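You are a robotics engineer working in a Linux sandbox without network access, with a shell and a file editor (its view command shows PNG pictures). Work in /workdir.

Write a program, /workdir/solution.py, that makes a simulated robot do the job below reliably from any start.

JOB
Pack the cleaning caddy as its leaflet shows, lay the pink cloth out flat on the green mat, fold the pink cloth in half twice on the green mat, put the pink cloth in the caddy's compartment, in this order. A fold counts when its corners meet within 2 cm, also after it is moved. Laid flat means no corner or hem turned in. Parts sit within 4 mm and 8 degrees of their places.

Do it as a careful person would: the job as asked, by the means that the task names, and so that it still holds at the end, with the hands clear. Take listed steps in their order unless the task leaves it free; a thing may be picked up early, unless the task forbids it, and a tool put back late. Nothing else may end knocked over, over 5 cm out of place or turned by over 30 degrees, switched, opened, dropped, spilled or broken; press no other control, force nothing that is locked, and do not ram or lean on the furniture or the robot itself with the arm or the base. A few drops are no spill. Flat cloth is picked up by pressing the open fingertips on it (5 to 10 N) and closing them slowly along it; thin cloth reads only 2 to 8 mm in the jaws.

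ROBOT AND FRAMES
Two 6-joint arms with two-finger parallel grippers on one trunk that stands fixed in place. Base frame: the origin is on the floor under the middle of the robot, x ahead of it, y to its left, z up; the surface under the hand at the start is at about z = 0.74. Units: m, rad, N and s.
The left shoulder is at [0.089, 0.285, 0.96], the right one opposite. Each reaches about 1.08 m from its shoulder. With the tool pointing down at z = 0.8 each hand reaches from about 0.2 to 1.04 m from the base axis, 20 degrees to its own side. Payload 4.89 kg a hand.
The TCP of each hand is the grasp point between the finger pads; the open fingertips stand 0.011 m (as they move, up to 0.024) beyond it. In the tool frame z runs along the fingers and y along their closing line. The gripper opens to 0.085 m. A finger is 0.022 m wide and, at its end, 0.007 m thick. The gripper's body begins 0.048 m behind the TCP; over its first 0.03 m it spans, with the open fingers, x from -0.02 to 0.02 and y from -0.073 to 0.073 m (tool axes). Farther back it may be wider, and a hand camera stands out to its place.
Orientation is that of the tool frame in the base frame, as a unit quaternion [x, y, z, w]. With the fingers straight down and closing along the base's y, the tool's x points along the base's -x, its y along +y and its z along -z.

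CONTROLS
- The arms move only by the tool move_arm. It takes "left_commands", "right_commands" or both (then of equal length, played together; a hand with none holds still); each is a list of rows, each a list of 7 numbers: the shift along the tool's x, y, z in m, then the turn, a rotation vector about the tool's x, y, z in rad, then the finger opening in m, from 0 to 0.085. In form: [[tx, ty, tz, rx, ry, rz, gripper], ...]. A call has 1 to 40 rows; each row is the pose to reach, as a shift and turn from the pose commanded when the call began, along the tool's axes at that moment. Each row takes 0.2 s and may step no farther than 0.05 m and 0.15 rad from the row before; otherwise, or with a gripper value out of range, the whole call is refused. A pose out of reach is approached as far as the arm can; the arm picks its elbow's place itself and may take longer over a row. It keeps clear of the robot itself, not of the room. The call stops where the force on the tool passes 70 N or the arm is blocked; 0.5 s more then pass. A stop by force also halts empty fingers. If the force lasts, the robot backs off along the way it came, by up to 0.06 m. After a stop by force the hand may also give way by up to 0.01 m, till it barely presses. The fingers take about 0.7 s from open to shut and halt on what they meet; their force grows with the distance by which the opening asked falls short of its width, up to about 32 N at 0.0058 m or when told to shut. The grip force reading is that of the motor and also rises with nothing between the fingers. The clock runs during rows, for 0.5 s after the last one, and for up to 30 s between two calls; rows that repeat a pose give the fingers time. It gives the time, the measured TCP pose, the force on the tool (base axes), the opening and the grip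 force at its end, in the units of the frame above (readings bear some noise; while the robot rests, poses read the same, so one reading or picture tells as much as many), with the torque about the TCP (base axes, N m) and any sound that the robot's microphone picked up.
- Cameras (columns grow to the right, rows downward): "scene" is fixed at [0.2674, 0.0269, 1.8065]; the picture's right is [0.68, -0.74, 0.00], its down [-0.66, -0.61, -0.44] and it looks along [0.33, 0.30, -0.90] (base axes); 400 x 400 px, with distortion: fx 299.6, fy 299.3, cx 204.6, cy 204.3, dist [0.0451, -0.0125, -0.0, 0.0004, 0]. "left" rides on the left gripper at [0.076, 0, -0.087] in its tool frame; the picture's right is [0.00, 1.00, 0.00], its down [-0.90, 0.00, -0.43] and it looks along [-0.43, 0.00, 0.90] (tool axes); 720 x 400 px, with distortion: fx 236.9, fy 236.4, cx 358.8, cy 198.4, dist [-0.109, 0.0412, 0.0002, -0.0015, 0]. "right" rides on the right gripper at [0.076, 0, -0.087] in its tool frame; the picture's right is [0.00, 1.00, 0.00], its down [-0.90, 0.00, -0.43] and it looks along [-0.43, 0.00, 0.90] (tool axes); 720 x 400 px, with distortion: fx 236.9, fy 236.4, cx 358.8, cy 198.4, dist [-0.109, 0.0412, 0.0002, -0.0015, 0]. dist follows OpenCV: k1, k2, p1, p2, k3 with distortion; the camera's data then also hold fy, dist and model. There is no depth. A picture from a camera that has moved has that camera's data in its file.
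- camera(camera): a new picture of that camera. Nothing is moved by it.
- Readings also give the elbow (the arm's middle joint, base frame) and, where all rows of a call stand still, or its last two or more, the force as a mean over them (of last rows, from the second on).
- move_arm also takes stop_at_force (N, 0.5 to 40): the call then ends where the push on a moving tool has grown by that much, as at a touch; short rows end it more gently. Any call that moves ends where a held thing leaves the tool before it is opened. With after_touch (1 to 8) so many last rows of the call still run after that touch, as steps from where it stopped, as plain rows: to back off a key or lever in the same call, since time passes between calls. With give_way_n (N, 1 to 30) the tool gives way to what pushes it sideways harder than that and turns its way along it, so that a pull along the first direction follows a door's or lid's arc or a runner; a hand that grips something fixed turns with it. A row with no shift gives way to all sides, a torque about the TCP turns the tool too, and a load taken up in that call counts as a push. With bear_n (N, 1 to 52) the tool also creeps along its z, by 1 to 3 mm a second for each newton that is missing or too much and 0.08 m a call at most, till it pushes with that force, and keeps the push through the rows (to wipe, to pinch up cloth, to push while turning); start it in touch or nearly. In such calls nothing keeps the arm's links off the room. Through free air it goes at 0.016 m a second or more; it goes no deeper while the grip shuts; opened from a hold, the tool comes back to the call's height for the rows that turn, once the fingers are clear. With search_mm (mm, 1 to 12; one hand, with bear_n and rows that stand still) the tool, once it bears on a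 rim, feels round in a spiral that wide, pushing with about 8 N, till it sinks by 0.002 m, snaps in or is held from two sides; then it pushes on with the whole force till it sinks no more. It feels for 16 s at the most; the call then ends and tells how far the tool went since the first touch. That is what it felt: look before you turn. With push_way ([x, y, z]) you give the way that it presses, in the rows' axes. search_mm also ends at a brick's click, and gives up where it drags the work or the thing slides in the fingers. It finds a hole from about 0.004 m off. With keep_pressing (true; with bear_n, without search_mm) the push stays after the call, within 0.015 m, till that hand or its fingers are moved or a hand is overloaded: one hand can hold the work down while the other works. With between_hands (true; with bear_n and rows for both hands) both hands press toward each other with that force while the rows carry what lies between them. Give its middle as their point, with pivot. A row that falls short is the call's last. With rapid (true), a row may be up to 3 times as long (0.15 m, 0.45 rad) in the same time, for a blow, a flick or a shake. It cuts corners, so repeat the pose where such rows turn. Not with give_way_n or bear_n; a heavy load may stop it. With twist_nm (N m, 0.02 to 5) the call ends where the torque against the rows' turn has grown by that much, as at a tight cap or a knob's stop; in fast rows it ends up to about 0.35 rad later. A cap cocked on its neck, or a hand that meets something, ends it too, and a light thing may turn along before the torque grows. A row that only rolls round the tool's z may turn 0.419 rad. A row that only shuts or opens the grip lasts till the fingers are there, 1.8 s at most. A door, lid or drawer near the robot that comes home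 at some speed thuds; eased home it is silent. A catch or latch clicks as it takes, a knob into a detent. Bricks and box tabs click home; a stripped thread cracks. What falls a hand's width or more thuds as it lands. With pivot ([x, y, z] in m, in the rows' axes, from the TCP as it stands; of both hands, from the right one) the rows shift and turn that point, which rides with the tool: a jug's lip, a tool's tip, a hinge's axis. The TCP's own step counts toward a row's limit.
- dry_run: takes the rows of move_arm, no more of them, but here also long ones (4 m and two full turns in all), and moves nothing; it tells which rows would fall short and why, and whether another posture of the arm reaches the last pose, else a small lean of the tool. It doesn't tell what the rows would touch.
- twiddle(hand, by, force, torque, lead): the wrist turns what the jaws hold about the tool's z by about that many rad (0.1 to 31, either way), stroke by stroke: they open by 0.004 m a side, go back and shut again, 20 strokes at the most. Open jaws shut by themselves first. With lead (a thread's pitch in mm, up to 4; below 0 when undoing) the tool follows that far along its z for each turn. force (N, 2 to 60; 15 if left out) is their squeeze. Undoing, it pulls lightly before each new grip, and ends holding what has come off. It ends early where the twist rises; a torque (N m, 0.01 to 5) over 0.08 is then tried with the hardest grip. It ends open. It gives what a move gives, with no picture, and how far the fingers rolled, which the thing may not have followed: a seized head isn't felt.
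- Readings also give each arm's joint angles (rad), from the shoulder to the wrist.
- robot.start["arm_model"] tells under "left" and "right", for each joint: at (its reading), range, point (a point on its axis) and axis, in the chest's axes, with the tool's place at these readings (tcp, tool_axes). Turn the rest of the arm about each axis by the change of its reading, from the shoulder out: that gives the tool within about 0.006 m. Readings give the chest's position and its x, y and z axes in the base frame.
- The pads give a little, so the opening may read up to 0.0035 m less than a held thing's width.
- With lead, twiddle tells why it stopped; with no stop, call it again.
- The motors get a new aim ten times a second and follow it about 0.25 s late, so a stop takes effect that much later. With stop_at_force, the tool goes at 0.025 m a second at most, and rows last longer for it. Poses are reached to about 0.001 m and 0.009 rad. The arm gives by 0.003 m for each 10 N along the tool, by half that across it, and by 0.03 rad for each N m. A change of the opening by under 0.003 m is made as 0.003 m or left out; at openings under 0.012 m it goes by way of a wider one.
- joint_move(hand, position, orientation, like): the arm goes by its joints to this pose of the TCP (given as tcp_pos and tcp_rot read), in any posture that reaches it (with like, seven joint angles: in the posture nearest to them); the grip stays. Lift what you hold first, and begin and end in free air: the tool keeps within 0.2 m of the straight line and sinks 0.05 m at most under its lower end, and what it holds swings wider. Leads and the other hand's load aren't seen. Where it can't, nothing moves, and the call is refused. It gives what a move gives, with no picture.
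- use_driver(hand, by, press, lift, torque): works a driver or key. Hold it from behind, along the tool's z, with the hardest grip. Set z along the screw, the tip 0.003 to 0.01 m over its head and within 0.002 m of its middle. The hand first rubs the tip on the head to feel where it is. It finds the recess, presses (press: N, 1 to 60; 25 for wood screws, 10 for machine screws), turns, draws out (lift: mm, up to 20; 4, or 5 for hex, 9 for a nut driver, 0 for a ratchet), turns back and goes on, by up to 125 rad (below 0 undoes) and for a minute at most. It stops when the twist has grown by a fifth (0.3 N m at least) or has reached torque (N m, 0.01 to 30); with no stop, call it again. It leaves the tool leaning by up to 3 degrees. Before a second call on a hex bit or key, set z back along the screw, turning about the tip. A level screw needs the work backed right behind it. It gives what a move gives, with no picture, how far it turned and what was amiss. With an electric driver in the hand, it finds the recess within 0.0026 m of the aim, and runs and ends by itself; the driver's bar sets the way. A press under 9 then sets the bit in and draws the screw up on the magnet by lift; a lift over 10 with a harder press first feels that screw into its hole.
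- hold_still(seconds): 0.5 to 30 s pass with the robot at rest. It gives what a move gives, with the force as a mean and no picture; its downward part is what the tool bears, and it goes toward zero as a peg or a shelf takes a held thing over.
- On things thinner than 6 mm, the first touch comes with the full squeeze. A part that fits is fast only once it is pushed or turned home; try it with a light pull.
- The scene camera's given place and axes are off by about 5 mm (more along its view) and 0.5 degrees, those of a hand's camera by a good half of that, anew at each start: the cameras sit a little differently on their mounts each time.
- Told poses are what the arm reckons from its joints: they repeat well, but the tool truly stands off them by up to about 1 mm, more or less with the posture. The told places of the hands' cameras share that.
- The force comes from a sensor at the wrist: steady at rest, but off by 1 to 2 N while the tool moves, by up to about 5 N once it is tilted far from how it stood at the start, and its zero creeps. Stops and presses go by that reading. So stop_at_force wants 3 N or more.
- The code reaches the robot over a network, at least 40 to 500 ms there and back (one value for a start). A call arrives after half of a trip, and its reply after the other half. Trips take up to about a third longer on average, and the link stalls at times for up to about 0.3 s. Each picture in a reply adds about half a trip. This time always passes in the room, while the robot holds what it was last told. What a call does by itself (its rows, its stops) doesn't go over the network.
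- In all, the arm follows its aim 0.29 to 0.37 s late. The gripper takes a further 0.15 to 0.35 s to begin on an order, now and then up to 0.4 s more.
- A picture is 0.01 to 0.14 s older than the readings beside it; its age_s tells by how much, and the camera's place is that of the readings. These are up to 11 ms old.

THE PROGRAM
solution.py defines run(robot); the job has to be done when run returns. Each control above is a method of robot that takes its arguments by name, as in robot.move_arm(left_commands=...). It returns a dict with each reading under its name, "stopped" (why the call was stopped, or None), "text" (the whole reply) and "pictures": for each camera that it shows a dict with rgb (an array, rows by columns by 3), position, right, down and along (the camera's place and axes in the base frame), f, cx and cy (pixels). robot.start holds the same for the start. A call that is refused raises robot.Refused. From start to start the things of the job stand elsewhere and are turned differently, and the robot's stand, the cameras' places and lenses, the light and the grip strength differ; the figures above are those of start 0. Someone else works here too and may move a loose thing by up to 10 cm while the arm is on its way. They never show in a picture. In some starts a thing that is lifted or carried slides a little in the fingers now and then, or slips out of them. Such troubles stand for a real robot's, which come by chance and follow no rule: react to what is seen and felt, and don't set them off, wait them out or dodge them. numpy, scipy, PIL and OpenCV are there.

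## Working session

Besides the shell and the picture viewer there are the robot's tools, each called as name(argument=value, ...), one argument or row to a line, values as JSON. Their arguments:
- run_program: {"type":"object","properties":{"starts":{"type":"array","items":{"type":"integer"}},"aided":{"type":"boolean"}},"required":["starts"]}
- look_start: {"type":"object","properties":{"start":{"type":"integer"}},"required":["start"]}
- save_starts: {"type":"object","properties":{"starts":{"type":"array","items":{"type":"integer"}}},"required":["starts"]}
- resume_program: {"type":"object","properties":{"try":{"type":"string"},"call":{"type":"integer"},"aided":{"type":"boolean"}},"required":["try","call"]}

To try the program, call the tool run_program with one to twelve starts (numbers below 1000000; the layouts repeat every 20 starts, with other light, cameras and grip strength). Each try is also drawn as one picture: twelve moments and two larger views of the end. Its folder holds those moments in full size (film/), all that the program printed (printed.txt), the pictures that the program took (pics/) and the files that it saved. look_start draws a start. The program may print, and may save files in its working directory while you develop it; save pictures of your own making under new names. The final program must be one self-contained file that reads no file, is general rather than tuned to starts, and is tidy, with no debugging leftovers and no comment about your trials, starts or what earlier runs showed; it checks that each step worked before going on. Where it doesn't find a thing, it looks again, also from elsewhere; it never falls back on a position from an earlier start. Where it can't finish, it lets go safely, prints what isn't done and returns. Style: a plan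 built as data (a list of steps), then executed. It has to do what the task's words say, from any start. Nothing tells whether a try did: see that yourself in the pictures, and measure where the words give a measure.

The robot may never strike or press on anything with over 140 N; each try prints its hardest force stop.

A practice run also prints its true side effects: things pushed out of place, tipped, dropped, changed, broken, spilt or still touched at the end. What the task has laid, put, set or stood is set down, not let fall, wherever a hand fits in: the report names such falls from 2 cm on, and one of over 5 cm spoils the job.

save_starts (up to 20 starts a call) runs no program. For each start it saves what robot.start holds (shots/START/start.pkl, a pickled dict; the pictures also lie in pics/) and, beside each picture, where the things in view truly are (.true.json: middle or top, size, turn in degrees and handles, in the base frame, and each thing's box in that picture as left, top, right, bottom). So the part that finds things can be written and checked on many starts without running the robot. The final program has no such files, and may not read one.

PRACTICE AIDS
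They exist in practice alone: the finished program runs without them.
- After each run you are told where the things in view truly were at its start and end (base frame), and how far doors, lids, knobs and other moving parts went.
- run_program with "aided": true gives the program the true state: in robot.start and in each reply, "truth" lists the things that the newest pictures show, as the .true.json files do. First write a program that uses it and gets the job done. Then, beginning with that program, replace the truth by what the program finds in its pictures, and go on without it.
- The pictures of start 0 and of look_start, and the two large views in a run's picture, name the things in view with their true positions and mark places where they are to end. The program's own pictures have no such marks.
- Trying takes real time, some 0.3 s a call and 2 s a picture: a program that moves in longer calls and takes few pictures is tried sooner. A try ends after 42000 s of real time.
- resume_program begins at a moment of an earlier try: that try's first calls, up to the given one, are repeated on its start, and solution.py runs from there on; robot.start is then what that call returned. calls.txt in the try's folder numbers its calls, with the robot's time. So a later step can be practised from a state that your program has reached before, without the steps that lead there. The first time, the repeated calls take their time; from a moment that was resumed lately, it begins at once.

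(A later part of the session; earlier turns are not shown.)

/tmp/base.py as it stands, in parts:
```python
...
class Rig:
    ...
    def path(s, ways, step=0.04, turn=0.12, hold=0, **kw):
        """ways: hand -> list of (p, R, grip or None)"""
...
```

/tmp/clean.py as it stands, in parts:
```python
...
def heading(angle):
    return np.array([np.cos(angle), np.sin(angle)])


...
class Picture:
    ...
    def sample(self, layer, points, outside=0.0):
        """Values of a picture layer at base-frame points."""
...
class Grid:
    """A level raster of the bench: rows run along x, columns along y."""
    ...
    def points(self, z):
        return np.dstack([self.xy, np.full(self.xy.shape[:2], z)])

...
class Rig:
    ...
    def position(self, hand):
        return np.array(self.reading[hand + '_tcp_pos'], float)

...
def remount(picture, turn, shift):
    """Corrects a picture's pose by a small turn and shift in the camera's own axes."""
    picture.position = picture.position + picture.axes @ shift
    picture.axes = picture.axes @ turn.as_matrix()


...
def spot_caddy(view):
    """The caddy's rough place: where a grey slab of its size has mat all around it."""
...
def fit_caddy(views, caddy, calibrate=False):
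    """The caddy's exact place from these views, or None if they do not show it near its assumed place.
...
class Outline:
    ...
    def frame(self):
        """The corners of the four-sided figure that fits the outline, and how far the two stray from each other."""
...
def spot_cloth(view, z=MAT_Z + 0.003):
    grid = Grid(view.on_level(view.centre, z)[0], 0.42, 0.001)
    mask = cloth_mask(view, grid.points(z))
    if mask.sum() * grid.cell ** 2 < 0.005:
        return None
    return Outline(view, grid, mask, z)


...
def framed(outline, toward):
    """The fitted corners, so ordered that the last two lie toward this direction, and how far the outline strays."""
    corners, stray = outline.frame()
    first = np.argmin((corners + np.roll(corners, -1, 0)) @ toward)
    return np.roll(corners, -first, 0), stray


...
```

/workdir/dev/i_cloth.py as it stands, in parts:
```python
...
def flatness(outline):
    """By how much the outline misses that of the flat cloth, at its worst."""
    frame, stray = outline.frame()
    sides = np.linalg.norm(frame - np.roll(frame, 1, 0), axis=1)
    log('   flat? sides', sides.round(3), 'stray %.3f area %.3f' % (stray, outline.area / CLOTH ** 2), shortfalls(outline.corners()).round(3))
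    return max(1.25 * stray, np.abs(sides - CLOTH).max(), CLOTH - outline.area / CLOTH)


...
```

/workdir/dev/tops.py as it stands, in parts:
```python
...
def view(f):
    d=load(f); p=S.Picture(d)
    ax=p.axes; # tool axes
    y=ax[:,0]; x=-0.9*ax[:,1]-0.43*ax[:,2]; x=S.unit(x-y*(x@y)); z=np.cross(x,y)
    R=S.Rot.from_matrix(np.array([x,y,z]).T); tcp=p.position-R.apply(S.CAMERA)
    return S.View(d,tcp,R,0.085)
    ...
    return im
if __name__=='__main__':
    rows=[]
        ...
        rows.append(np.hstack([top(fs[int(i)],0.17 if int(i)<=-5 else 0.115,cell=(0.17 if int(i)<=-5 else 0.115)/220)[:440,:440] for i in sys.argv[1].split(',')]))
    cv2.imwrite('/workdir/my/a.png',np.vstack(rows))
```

```bash
cd /workdir; cat dev/st.py; python3 dev/st.py runs/055_* runs/05[0-4]_* runs/049_* 2>&1 | cut -c1-230; cat dev/chk.py; cat dev/r14.py dev/r15.py dev/mode.py
```

```text
import sys,re,ast,numpy as np
def gap(c): return max(np.linalg.norm(a-b) for a in c for b in c)
for d in sys.argv[1:]:
    L=open(d+'/log.txt').read().split('\n')
    for i,l in enumerate(L):
        if l.startswith('== put the cloth') or l=='== stow':
            S=[]
            for x in L[i+1:]:
                if x.startswith('=='): break
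                S.append(x)
            T=[np.array(ast.literal_eval(re.search(r'(\[\[.*\]\])',x).group(1)))*1000 for x in S if 'TRUE' in x and 'END' not in x]
            o=np.argsort(T[0][:,2]); f=[re.search(r'\[(.*)\]',x).group(1).split() for x in S if 'folded?' in x]
            P=[np.array(ast.literal_eval(re.search(r'l(\[[^\]]*\])',x).group(1))) for x in S if x.startswith('#') and ' l[' in x and 'w0.00' in x]
            w=[x.split(' w ')[1][3:6] for x in S if 'PINCH' in x]
            v=lambda c:' '.join('(%3d,%3d)'%tuple((p-c[:,:2].mean(0)).round()) for p in c[o,:2])
            print(d[-3:],w,'gaps',[int(round(gap(c))) for c in T],'| before',v(T[0]),'| after',v(T[-1]),'| sides',[int(1000*float(x)) for x in f[-1]],'run',((P[-3]-P[0])[:2]*1000).round() if len(P)>3 else '')
700 ['045'] gaps [9, 9, 10, 12, 24, 17, 18] | before (  2, -3) (  0,  0) ( -4,  3) (  1,  0) | after (  3, -9) ( -1, -4) ( -6,  6) (  3,  6) | sides [164, 152, 127, 135] run [ 40. 206.]
704 ['036'] gaps [9, 10, 10, 10, 23, 18, 18] | before ( -1, -1) (  3, -3) ( -3,  3) (  2,  0) | after ( -2, -4) (  4, -9) ( -6,  6) (  4,  7) | sides [160, 153, 139, 137] run [ 36. 212.]
705 ['040'] gaps [9, 13, 12, 11, 15, 15, 15] | before (  3, -2) ( -3,  0) ( -2,  2) (  2, -1) | after (  1, -4) ( -4, -2) ( -3,  3) (  7,  2) | sides [153, 152, 134, 136] run [ 43. 212.]
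706 ['040'] gaps [11, 12, 12, 12, 10, 8, 9] | before (  4, -5) (  2,  3) ( -4,  3) (  0,  0) | after (  2, -3) ( -2,  0) ( -4,  2) (  3,  1) | sides [148, 152, 141, 140] run [ 43. 210.]
709 ['032'] gaps [18, 19, 19, 19, 17, 22, 20] | before (  5, -6) ( -4,  9) ( -1, -3) (  0,  0) | after (  6, -8) ( -6,  8) (  0, -6) (  0,  5) | sides [166, 157, 135, 138] run [ 37. 207.]
710 ['036'] gaps [14, 14, 15, 14, 10, 14, 13] | before (  2, -1) (  3, -6) ( -4,  5) ( -2,  3) | after (  2, -2) (  4, -5) ( -5,  4) ( -1,  4) | sides [153, 151, 140, 143] run [ 43. 172.]
711 ['040'] gaps [9, 9, 9, 10, 12, 10, 11] | before (  4, -2) ( -1,  2) ( -3,  2) ( -1, -2) | after (  2, -3) ( -3,  0) ( -4,  3) (  4,  1) | sides [150, 153, 139, 141] run [ 44. 171.]
712 ['032'] gaps [9, 10, 12, 11, 9, 14, 15] | before (  2, -2) ( -1,  2) ( -2,  0) (  2, -1) | after (  1, -6) ( -3, -1) ( -3,  4) (  5,  4) | sides [150, 150, 137, 139] run [ 42. 205.]
713 ['041'] gaps [15, 14, 14, 13, 19, 17, 17] | before (  4, -5) (  0,  3) ( -2,  6) (  0, -4) | after (  1, -6) ( -3, -2) ( -3,  4) (  5,  2) | sides [157, 150, 137, 141] run [ 34. 214.]
714 ['079'] gaps [10, 11, 11, 11, 12, 12, 13] | before (  1,  2) ( -3, -4) ( -1,  4) (  4, -4) | after (  0, -3) ( -4,  0) ( -3,  4) (  8, -1) | sides [151, 150, 134, 136] run [ 38. 208.]
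718 ['048'] gaps [6, 7, 7, 7, 13, 10, 10] | before (  2, -2) (  0,  2) ( -2,  1) (  0,  0) | after (  0, -4) ( -2, -1) ( -2,  2) (  6,  3) | sides [154, 150, 130, 134] run [ 36. 211.]
609 ['039'] gaps [10, 12, 11, 11, 18, 18, 17] | before ( -1,  2) (  1, -4) ( -2,  2) (  2,  0) | after ( -3,  4) (  2,-10) ( -4,  5) (  4,  1) | sides [110, 152, 133, 147] run [ 37. 207.]
601 ['037'] gaps [14, 14, 14, 14, 14, 15, 15] | before (  5, -5) ( -2,  0) ( -5,  5) (  1,  0) | after (  6, -5) ( -4, -2) ( -6,  4) (  2,  3) | sides [154, 157, 140, 139] run [ 43. 226.]
602 ['036'] gaps [35, 36, 36, 37, 34, 35, 35] | before (-10,  8) ( -3, -8) (-10,  8) ( 22, -6) | after (-11,  4) ( -3, -1) ( -7,  7) ( 21, -9) | sides [158, 161, 132, 140] run [ 35. 228.]
603 ['038'] gaps [16, 16, 16, 17, 14, 17, 17] | before (  4, -5) (  0, -2) ( -3,  9) ( -2, -2) | after (  4, -7) ( -1, -4) ( -5,  7) (  1,  3) | sides [161, 152, 133, 136] run [ 42. 169.]
607 ['044'] gaps [18, 18, 17, 17, 13, 18, 18] | before ( -4,  0) (  6, -4) ( -4,  8) (  2, -4) | after ( -4, -2) (  5, -7) ( -5,  8) (  5,  0) | sides [159, 154, 137, 138] run [ 35. 270.]
608 ['032'] gaps [11, 11, 9, 10, 19, 15, 16] | before (  1, -3) (  0,  2) ( -1,  0) (  0,  1) | after (  2, -8) ( -2,  0) ( -4,  4) (  4,  4) | sides [159, 153, 131, 131] run [ 43. 267.]
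609 ['039'] gaps [42, 42, 42, 43, 43, 45, 45] | before (  4,-20) (  0,-12) (  0, 12) ( -4, 20) | after (  5,-24) (  4, -6) ( -4, 10) ( -6, 20) | sides [158, 151, 135, 144] run [ 40. 313.]
610 ['040'] gaps [24, 21, 22, 21, 27, 22, 23] | before (  8, 13) (  0, -6) ( -6, -2) ( -1, -4) | after (  4,  8) ( -2, -9) ( -6, -1) (  4,  1) | sides [151, 151, 132, 135] run [ 37. 169.]
616 ['032'] gaps [11, 13, 16, 19, 9, 16, 16] | before (  3, -5) ( -1,  1) ( -2,  4) ( -1,  1) | after (  2, -7) ( -2, -3) ( -4,  6) (  4,  5) | sides [153, 149, 137, 147] run [ 36. 272.]
617 ['037'] gaps [13, 14, 14, 16, 10, 14, 15] | before (  6, -5) ( -1, -1) ( -3,  4) ( -1,  3) | after (  5, -6) ( -2, -3) ( -5,  5) (  2,  5) | sides [155, 152, 138, 144] run [ 40. 221.]
619 ['040'] gaps [13, 12, 13, 14, 9, 13, 12] | before (  3, -4) (  0, -1) ( -3,  3) (  0,  3) | after (  2, -4) ( -2,  0) ( -4,  2) (  4,  2) | sides [152, 152, 130, 133] run [ 42. 177.]
import sys,re,ast,numpy as np
def gap(c): return max(np.linalg.norm(a-b) for a in c for b in c)
for d in sys.argv[1:]:
    L=open(d+'/log.txt').read().split('\n'); out=None; flat=''
    for i,l in enumerate(L):
        if 'TRUE seen' in l: c=np.array(ast.literal_eval(re.search(r'(\[\[.*\]\])',l).group(1)))*1000
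        if 'flat?' in l: flat=l
        if l=='== fold the cloth in half':
            if out: print(out)
            m=re.search(r'stray (\S+) area (\S+) \[(.*)\]',flat); out='%s flat s%s a%s short %d z%d'%(d[-3:],m.group(1)[3:],m.group(2)[1:],1000*max(map(float,m.group(3).split())),c[:,2].max()-741); k=0
        if 'folded?' in l and k<2:
            m=re.search(r'\[(.*)\] stray (\S+)',l); s=[round(1000*float(x)) for x in m.group(1).split()]; k+=1
            D=sorted(np.linalg.norm(a-b) for j,a in enumerate(c) for b in c[:j])
            out+=' | %s s%.1f true %d'%(s,1000*float(m.group(2)),D[1] if k==1 else D[-1])
    if out: print(out)
class TrueOutline:
    def __init__(s, c):
        c = np.array(c)[:, :2]; s.middle = c.mean(0); c = c[np.argsort([angle_of(p - s.middle) for p in c])]
        s.c = s.line = np.array([s.middle + unit(p - s.middle) * 0.2085 for p in c])
    def frame(s): return s.c, 0.0
    def corners(s): return s.c
def lr(bench, text):
    c = truth_corners(bench)[0] * 1000; L, R = bench.LR
    log('   LR', text, 'dy', (c[L, 1] - c[R, 1]).round(), 'dx', (c[L, 0] - c[R, 0]).round(), 'zL', (c[L, 2] - 740).round(), 'zR', (c[R, 2] - 740).round(),
        'yL', (c[L, 1] - 1000 * tip_of(bench.rig, 'left')[1]).round(), 'yR', (c[R, 1] - 1000 * tip_of(bench.rig, 'left')[1]).round())
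def bed(robot):
    robot = Spy(robot); c = np.array(robot.truth['pink cloth']['own_corners'])
    bench = setup_at(robot, -0.05, 0.1, -0.21) if c[:, 1].mean() > 0.09 else setup_at(robot, 0, 0)
    bench.cloth = TrueOutline(c); o = np.argsort(c[:, 1]); bench.LR = [sorted(k, key=lambda i: c[i, 0]) for k in (o[2:], o[:2])]
    log('BEGIN', time.strftime('%H:%M:%S')); lr(bench, 'flat')
    return bench
def run(robot):
    global DRAPING
    bench = bed(robot)
    if MODE == 'old':
        DRAPING = (0.2, 0.17, 0), (0.18, 0.132, 0), (0.12, 0.095, 0), (0.04, 0.017, 0.5), (0, 0.014, 0.5)
    for step in (fold_once, fold_again, stow)[:STEPS]:
        try: log('==', step.__name__); step(bench); lr(bench, step.__name__)
        except Trouble as e: log('TROUBLE', e); print('TROUBLE', step.__name__, e); break
    show(bench, 'END'); log('FINISH', time.strftime('%H:%M:%S'))
MODE, STEPS = 'graze', 2
pat_corners = lambda bench: None
```

```bash
cd /workdir; python3 dev/chk.py runs/055_* runs/049_* runs/048_* 2>&1 | cut -c1-170; cat > dev/t41.py <<'EOF'
import sys; sys.path.insert(0,'/workdir/dev')
from tops import *
for d in sorted(glob.glob('/workdir/runs/056_*')):
    if '807' in d: continue
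    fs=sorted(glob.glob(d+'/pics/*left.png')); out=d[-3:]
    for i,z in ((-5,.744),(-4,.748),(-2,.748),(-1,.753)):
        o=S.spot_cloth(view(fs[i]),z); c,s=S.framed(o,S.heading(0)); sides=np.linalg.norm(c-np.roll(c,-1,0),axis=1)
        out+=' | %s s%.1f a%.3f'%((sides*1000).round().astype(int),s*1000,o.area/S.CLOTH**2*(2 if i==-5 else 4))
    print(out)
EOF
python3 dev/t41.py
```

```text
700 flat s05 a.999 short 16 z1 | [148, 295, 149, 298] s4.3 true 6 | [149, 149, 147, 150] s5.1 true 8
704 flat s05 a.989 short 20 z0 | [151, 292, 146, 296] s5.2 true 4 | [148, 149, 148, 150] s4.8 true 8
705 flat s05 a.989 short 20 z6 | [149, 292, 147, 294] s4.7 true 9 | [149, 150, 145, 149] s6.2 true 10
706 flat s06 a.978 short 25 z3 | [150, 293, 147, 293] s4.2 true 8 | [150, 151, 143, 148] s5.0 true 10
709 flat s06 a.989 short 25 z0 | [148, 296, 150, 296] s5.4 true 7 | [151, 150, 148, 149] s6.6 true 17
710 flat s06 a.994 short 22 z2 | [148, 294, 149, 298] s4.6 true 5 | [152, 151, 146, 149] s5.9 true 14
711 flat s05 a.991 short 18 z2 | [151, 292, 150, 298] s5.1 true 5 | [148, 148, 148, 149] s3.3 true 9
712 flat s05 a.991 short 19 z7 | [148, 292, 148, 300] s4.3 true 12 | [146, 149, 146, 150] s3.7 true 11
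713 flat s05 a.984 short 25 z8 | [148, 298, 147, 293] s7.2 true 13 | [149, 149, 148, 149] s4.5 true 15
714 flat s07 a.987 short 23 z0 | [147, 298, 149, 294] s6.4 true 7 | [152, 150, 142, 147] s5.0 true 9
715 flat s05 a.987 short 23 z2 | [145, 301, 147, 308] s14.5 true 28
715 flat s05 a.980 short 25 z14 | [146, 294, 147, 297] s6.5 true 16 | [176, 158, 140, 173] s33.9 true 99
718 flat s07 a.987 short 28 z1 | [149, 292, 148, 297] s4.6 true 8 | [147, 147, 145, 149] s3.1 true 5
601 flat s05 a.997 short 23 z7 | [146, 292, 148, 298] s3.4 true 8 | [149, 154, 143, 146] s7.0 true 14
602 flat s05 a.974 short 34 z12 | [148, 298, 148, 296] s11.3 true 18 | [151, 155, 148, 150] s6.9 true 35
603 flat s06 a.978 short 30 z3 | [148, 293, 148, 303] s9.0 true 10 | [147, 148, 149, 149] s4.3 true 16
607 flat s05 a.993 short 18 z3 | [151, 294, 147, 298] s4.3 true 15 | [206, 112, 163, 224] s31.5 true 162
607 flat s06 a.989 short 24 z9 | [147, 300, 150, 297] s7.6 true 12 | [146, 151, 148, 149] s5.3 true 20
608 flat s06 a.997 short 20 z2 | [148, 295, 148, 299] s3.9 true 7 | [149, 146, 148, 151] s3.3 true 10
609 flat s05 a.995 short 20 z5 | [145, 302, 147, 297] s4.0 true 29 | [148, 152, 145, 149] s9.9 true 42
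610 flat s07 a.986 short 26 z8 | [148, 292, 148, 296] s3.2 true 23 | [148, 150, 147, 150] s3.5 true 28
614 flat s06 a.988 short 24 z15 | [146, 303, 146, 295] s6.6 true 13 | [156, 172, 146, 150] s25.3 true 53
616 flat s05 a.998 short 17 z2 | [148, 295, 148, 298] s4.6 true 3 | [150, 150, 147, 150] s6.2 true 11
617 flat s06 a.994 short 15 z4 | [147, 295, 149, 297] s6.0 true 3 | [154, 153, 144, 148] s7.0 true 13
619 flat s05 a.987 short 18 z3 | [149, 294, 148, 300] s3.0 true 5 | [152, 150, 145, 147] s11.4 true 13
500 flat s04 a.985 short 17 z3 | [150, 298, 148, 295] s7.7 true 8 | [149, 150, 142, 149] s5.5 true 11
503 flat s06 a.991 short 20 z11 | [148, 300, 148, 295] s10.2 true 15 | [153, 152, 144, 149] s7.6 true 19
504 flat s07 a.979 short 31 z1 | [149, 291, 146, 296] s2.5 true 7 | [228, 126, 141, 228] s71.6 true 125
504 flat s05 a.987 short 18 z9 | [144, 295, 150, 298] s5.2 true 5 | [150, 148, 147, 148] s5.2 true 8
505 flat s05 a.980 short 21 z3 | [149, 297, 148, 296] s6.2 true 9 | [148, 150, 145, 146] s4.9 true 12
506 flat s04 a.994 short 17 z5 | [149, 299, 149, 294] s8.0 true 9 | [155, 149, 146, 148] s5.6 true 12
507 flat s05 a.995 short 16 z7 | [148, 295, 149, 298] s4.5 true 11 | [151, 149, 146, 149] s5.1 true 16
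509 flat s05 a.980 short 27 z10 | [149, 296, 147, 295] s3.6 true 19 | [179, 137, 144, 197] s41.7 true 130
509 flat s04 a.999 short 12 z7 | [149, 293, 148, 296] s3.5 true 13 | [147, 152, 147, 148] s4.8 true 16
510 flat s07 a.981 short 33 z7 | [149, 295, 149, 293] s4.1 true 7 | [184, 140, 142, 179] s29.4 true 113
511 flat s06 a.986 short 34 z8 | [150, 299, 149, 298] s9.9 true 12 | [149, 151, 149, 147] s4.0 true 10
512 flat s06 a.994 short 20 z4 | [149, 293, 149, 299] s4.6 true 6 | [147, 150, 150, 150] s3.6 true 16
513 flat s05 a.982 short 24 z0 | [147, 292, 150, 295] s6.4 true 6 | [148, 149, 146, 150] s3.5 true 7
518 flat s05 a.992 short 22 z4 | [146, 292, 149, 297] s4.7 true 5 | [151, 151, 147, 149] s7.4 true 12
800 | [151 296 150 299] s6.3 a1.040 | [152 155 149 149] s10.2 a1.054 | [151 155 150 149] s9.7 a1.055 | [156 156 139 140] s11.3 a1.004
801 | [147 298 152 295] s7.4 a1.026 | [151 151 146 150] s4.1 a1.034 | [151 153 146 149] s4.9 a1.035 | [154 152 139 143] s7.3 a0.996
802 | [151 296 150 302] s4.2 a1.043 | [153 149 149 153] s7.5 a1.051 | [153 150 150 152] s8.0 a1.051 | [169 154 134 141] s12.8 a1.015
803 | [147 300 148 311] s9.4 a1.036 | [148 153 142 154] s8.2 a1.026 | [149 153 142 153] s8.6 a1.025 | [148 163 137 138] s12.8 a0.971
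804 | [148 293 148 296] s4.4 a1.008 | [149 146 147 148] s3.0 a1.006 | [149 147 147 147] s3.4 a1.008 | [156 151 133 139] s10.3 a0.969
808 | [151 307 153 305] s6.3 a1.073 | [152 153 148 153] s8.0 a1.058 | [153 153 148 152] s8.8 a1.060 | [168 158 141 135] s11.0 a1.031
809 | [149 293 147 297] s4.0 a1.012 | [151 151 144 149] s9.1 a1.019 | [151 151 145 148] s8.6 a1.018 | [150 153 138 141] s8.5 a0.980
815 | [149 292 149 296] s4.4 a1.015 | [146 149 146 150] s5.0 a1.010 | [147 149 146 149] s5.8 a1.007 | [148 149 139 144] s5.6 a0.975
816 | [150 293 146 296] s5.0 a1.007 | [150 151 144 147] s4.6 a1.010 | [148 151 145 147] s4.4 a1.009 | [153 152 135 141] s7.7 a0.971
817 | [149 289 144 296] s5.0 a0.998 | [146 154 147 151] s10.8 a1.024 | [146 154 147 151] s11.1 a1.026 | [154 156 139 145] s15.4 a1.008
819 | [148 293 149 298] s5.1 a1.016 | [151 151 144 148] s8.2 a1.017 | [151 151 145 148] s8.7 a1.016 | [154 152 140 142] s7.9 a0.991
```

```bash
cd /workdir; cat > dev/t42.py <<'EOF'
import sys; sys.path.insert(0,'/workdir/dev')
from tops import *
def mount_of(d):
    fs=sorted(glob.glob(d+'/pics/*left.png'))[1:12]; V=[view(f) for f in fs]
    caddy=None
    for v in V[1:3]:
        r=S.spot_caddy(v); caddy=caddy or (r and S.fit_caddy([v],r))
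    close=[v for v in V if v.position[2]<1.06][:4]
    return S.fit_caddy(close,caddy,calibrate=True)
def cal(f,m):
    v=view(f); S.remount(v,*m); return v
if __name__=='__main__':
  for d in sys.argv[1:]:
    caddy,m=mount_of(d); print(d,caddy.middle.round(4),m[0].as_rotvec().round(4),m[1].round(4))
    fs=sorted(glob.glob(d+'/pics/*left.png')); ims=[]
    for f in fs[30:]:
        v=cal(f,m); o=S.spot_cloth(v)
        if not o or v.position[2]<1.0: continue
        c,s=o.frame(); sides=np.linalg.norm(c-np.roll(c,-1,0),axis=1)
        print(f[-12:-9],'h%.2f'%v.position[2],(sides*1000).round().astype(int),'s%.1f a%.3f flat %.1f'%(s*1000,o.area/S.CLOTH**2,1000*S.flatness(o)),o.whole)
        g=S.Grid(o.middle,0.24,0.0022); im=v.sample(v.rgb.astype(np.float32),g.points(0.743)).astype(np.uint8)[::-1,::-1,::-1][:218,:218].copy()
        cv2.putText(im,f[-12:-9],(5,20),0,0.6,(0,255,255),2); ims.append(im)
    while len(ims)%9: ims.append(0*ims[0])
    cv2.imwrite('/workdir/my/a.png',np.vstack([np.hstack(ims[i:i+9]) for i in range(0,len(ims),9)]))
EOF
python3 dev/t42.py runs/056_start808
```

```text
runs/056_start808 [0.7592 0.4856] [-0.0038  0.     -0.0007] [-0.0054 -0.0003  0.0064]
142 h1.08 [150 111 218 141] s25.7 a0.241 flat 223.1 True
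152 h1.19 [132 233 143 117] s35.9 a0.217 flat 230.1 True
154 h1.19 [133 232 142 115] s35.5 a0.217 flat 230.2 True
162 h1.19 [158 260 151 129] s40.8 a0.240 flat 223.3 True
171 h1.19 [324 174 316 231] s102.2 a0.432 flat 167.1 True
183 h1.19 [312 122 263 146] s31.6 a0.407 flat 174.4 True
195 h1.19 [213 337 131 249] s21.7 a0.550 flat 163.5 True
207 h1.19 [173 274 138 271] s19.7 a0.479 flat 155.8 True
216 h1.19 [377 168 197 103] s29.3 a0.335 flat 195.6 True
228 h1.19 [255 237 222 105] s14.5 a0.445 flat 188.9 True
237 h1.19 [202 179 285 181] s60.5 a0.361 flat 187.7 True
246 h1.19 [217 125 388 135] s48.9 a0.325 flat 198.4 True
257 h1.20 [107 281 306 277] s39.5 a0.566 flat 186.9 True
269 h1.19 [282 250 276 289] s12.5 a0.864 flat 43.5 True
280 h1.19 [270 287 273 292] s13.7 a0.904 flat 28.2 True
285 h1.19 [292 286 281 285] s12.7 a0.939 flat 18.0 True
287 h1.07 [279 286 279 286] s12.7 a0.919 flat 23.7 False
289 h1.19 [291 286 281 285] s13.1 a0.938 flat 18.1 True
301 h1.19 [287 291 285 287] s11.1 a0.952 flat 14.1 True
304 h1.07 [277 291 284 288] s11.6 a0.937 flat 18.5 False
306 h1.19 [287 291 285 287] s11.2 a0.954 flat 14.0 True
318 h1.19 [285 293 290 292] s12.8 a0.967 flat 16.0 True
320 h1.07 [277 293 288 292] s12.6 a0.953 flat 16.9 False
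322 h1.19 [285 293 289 292] s12.3 a0.966 flat 15.4 True
335 h1.19 [293 239 293 234] s9.7 a0.802 flat 59.7 True
346 h1.19 [212 292 227 290] s11.0 a0.736 flat 82.3 True
357 h1.19 [290 230 292 225] s11.3 a0.766 flat 69.4 True
367 h1.19 [211 293 229 294] s11.3 a0.743 flat 83.2 True
378 h1.19 [293 217 293 232] s11.4 a0.758 flat 76.9 True
389 h1.19 [227 292 232 295] s11.0 a0.776 flat 67.2 True
400 h1.19 [293 231 290 231] s11.9 a0.774 flat 66.5 True
408 h1.19 [396 112 174 221] s47.5 a0.379 flat 182.5 True
419 h1.19 [229 254 275 302] s30.6 a0.807 flat 64.5 True
430 h1.19 [299 289 260 291] s8.9 a0.932 flat 33.8 True
432 h1.07 [290 286 288 264] s9.3 a0.916 flat 29.6 False
434 h1.19 [300 288 260 291] s8.8 a0.931 flat 34.1 True
445 h1.20 [293 292 286 295] s8.9 a0.983 flat 11.2 True
447 h1.07 [281 293 287 296] s9.1 a0.966 flat 13.4 False
449 h1.19 [292 292 286 295] s8.9 a0.982 flat 11.1 True
455 h1.20 [293 291 286 295] s5.8 a0.982 flat 7.8 True
457 h1.07 [278 292 283 296] s3.1 a0.954 flat 16.3 False
459 h1.19 [293 291 286 296] s6.0 a0.982 flat 7.9 True
467 h1.01 [300 149 292 149] s6.3 a0.509 flat 145.0 True
478 h1.01 [280 150 144 227] s53.8 a0.353 flat 190.3 False
480 h1.19 [266 133 131 230] s43.0 a0.339 flat 194.4 False
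482 h1.19 [165  46 128  45] s8.1 a0.067 flat 274.2 False
484 h1.19 [275 155 166 207] s51.9 a0.353 flat 190.2 True
488 h1.19 [262 135 131 224] s38.4 a0.339 flat 194.2 False
490 h1.19 [ 50 130  47 166] s9.3 a0.074 flat 272.3 False
492 h1.19 [276 154 165 209] s52.8 a0.352 flat 190.4 True
500 h1.19 [307 144 150 185] s39.3 a0.350 flat 191.0 True
509 h1.19 [283 127 191 162] s36.1 a0.329 flat 197.2 True
517 h1.19 [284 188 311 115] s66.3 a0.408 flat 179.1 True
526 h1.20 [321 149 345 196] s73.0 a0.449 flat 162.0 True
536 h1.19 [183 216 288 287] s21.1 a0.649 flat 111.2 True
545 h1.20 [384 280 180 125] s63.4 a0.475 flat 169.4 True
555 h1.19 [303 187 284 291] s13.1 a0.780 flat 107.2 True
566 h1.19 [283 307 273 248] s15.9 a0.884 flat 45.7 True
576 h1.19 [293 296 292 286] s7.1 a0.983 flat 8.8 True
578 h1.07 [286 281 297 287] s4.8 a0.958 flat 12.8 False
580 h1.19 [294 296 292 286] s6.6 a0.984 flat 8.4 True
585 h1.19 [292 294 292 289] s6.6 a0.985 flat 8.2 True
587 h1.07 [292 281 293 284] s4.4 a0.956 flat 13.0 False
589 h1.19 [292 294 292 290] s6.8 a0.986 flat 8.5 True
598 h1.01 [302 149 298 149] s10.6 a0.515 flat 145.1 True
608 h1.01 [170 145 153 165] s24.0 a0.283 flat 210.7 True
612 h1.19 [163 170 143 150] s25.1 a0.276 flat 213.0 True
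621 h1.19 [181 166 115 114] s35.9 a0.214 flat 231.1 True
629 h1.19 [ 70 197 201 236] s36.9 a0.299 flat 223.8 True
637 h1.19 [ 67 336 554 229] s105.3 a0.451 flat 259.7 True
648 h1.19 [252 289 291 288] s17.5 a0.894 flat 41.8 False
650 h1.19 [108 285 182 301] s6.5 a0.481 flat 186.0 False
652 h1.19 [254 288 291 289] s18.8 a0.897 flat 40.0 True
662 h1.20 [296 292 293 292] s13.3 a0.991 flat 16.6 True
664 h1.07 [282 292 286 292] s5.5 a0.958 flat 12.3 False
666 h1.19 [296 292 293 292] s13.4 a0.992 flat 16.7 True
674 h1.19 [295 294 292 292] s5.1 a0.995 flat 6.4 True
676 h1.07 [278 294 282 292] s3.9 a0.947 flat 15.8 False
679 h1.19 [295 294 292 292] s5.1 a0.994 flat 6.4 True
687 h1.01 [147 301 150 299] s5.6 a0.516 flat 147.1 True
697 h1.01 [150 152 147 153] s7.9 a0.262 flat 217.1 True
703 h1.17 [156 149 149 151] s10.4 a0.261 flat 217.1 True
705 h1.02 [152 152 148 153] s8.3 a0.263 flat 216.8 True
716 h1.01 [171 160 143 137] s11.4 a0.265 flat 216.0 True
```

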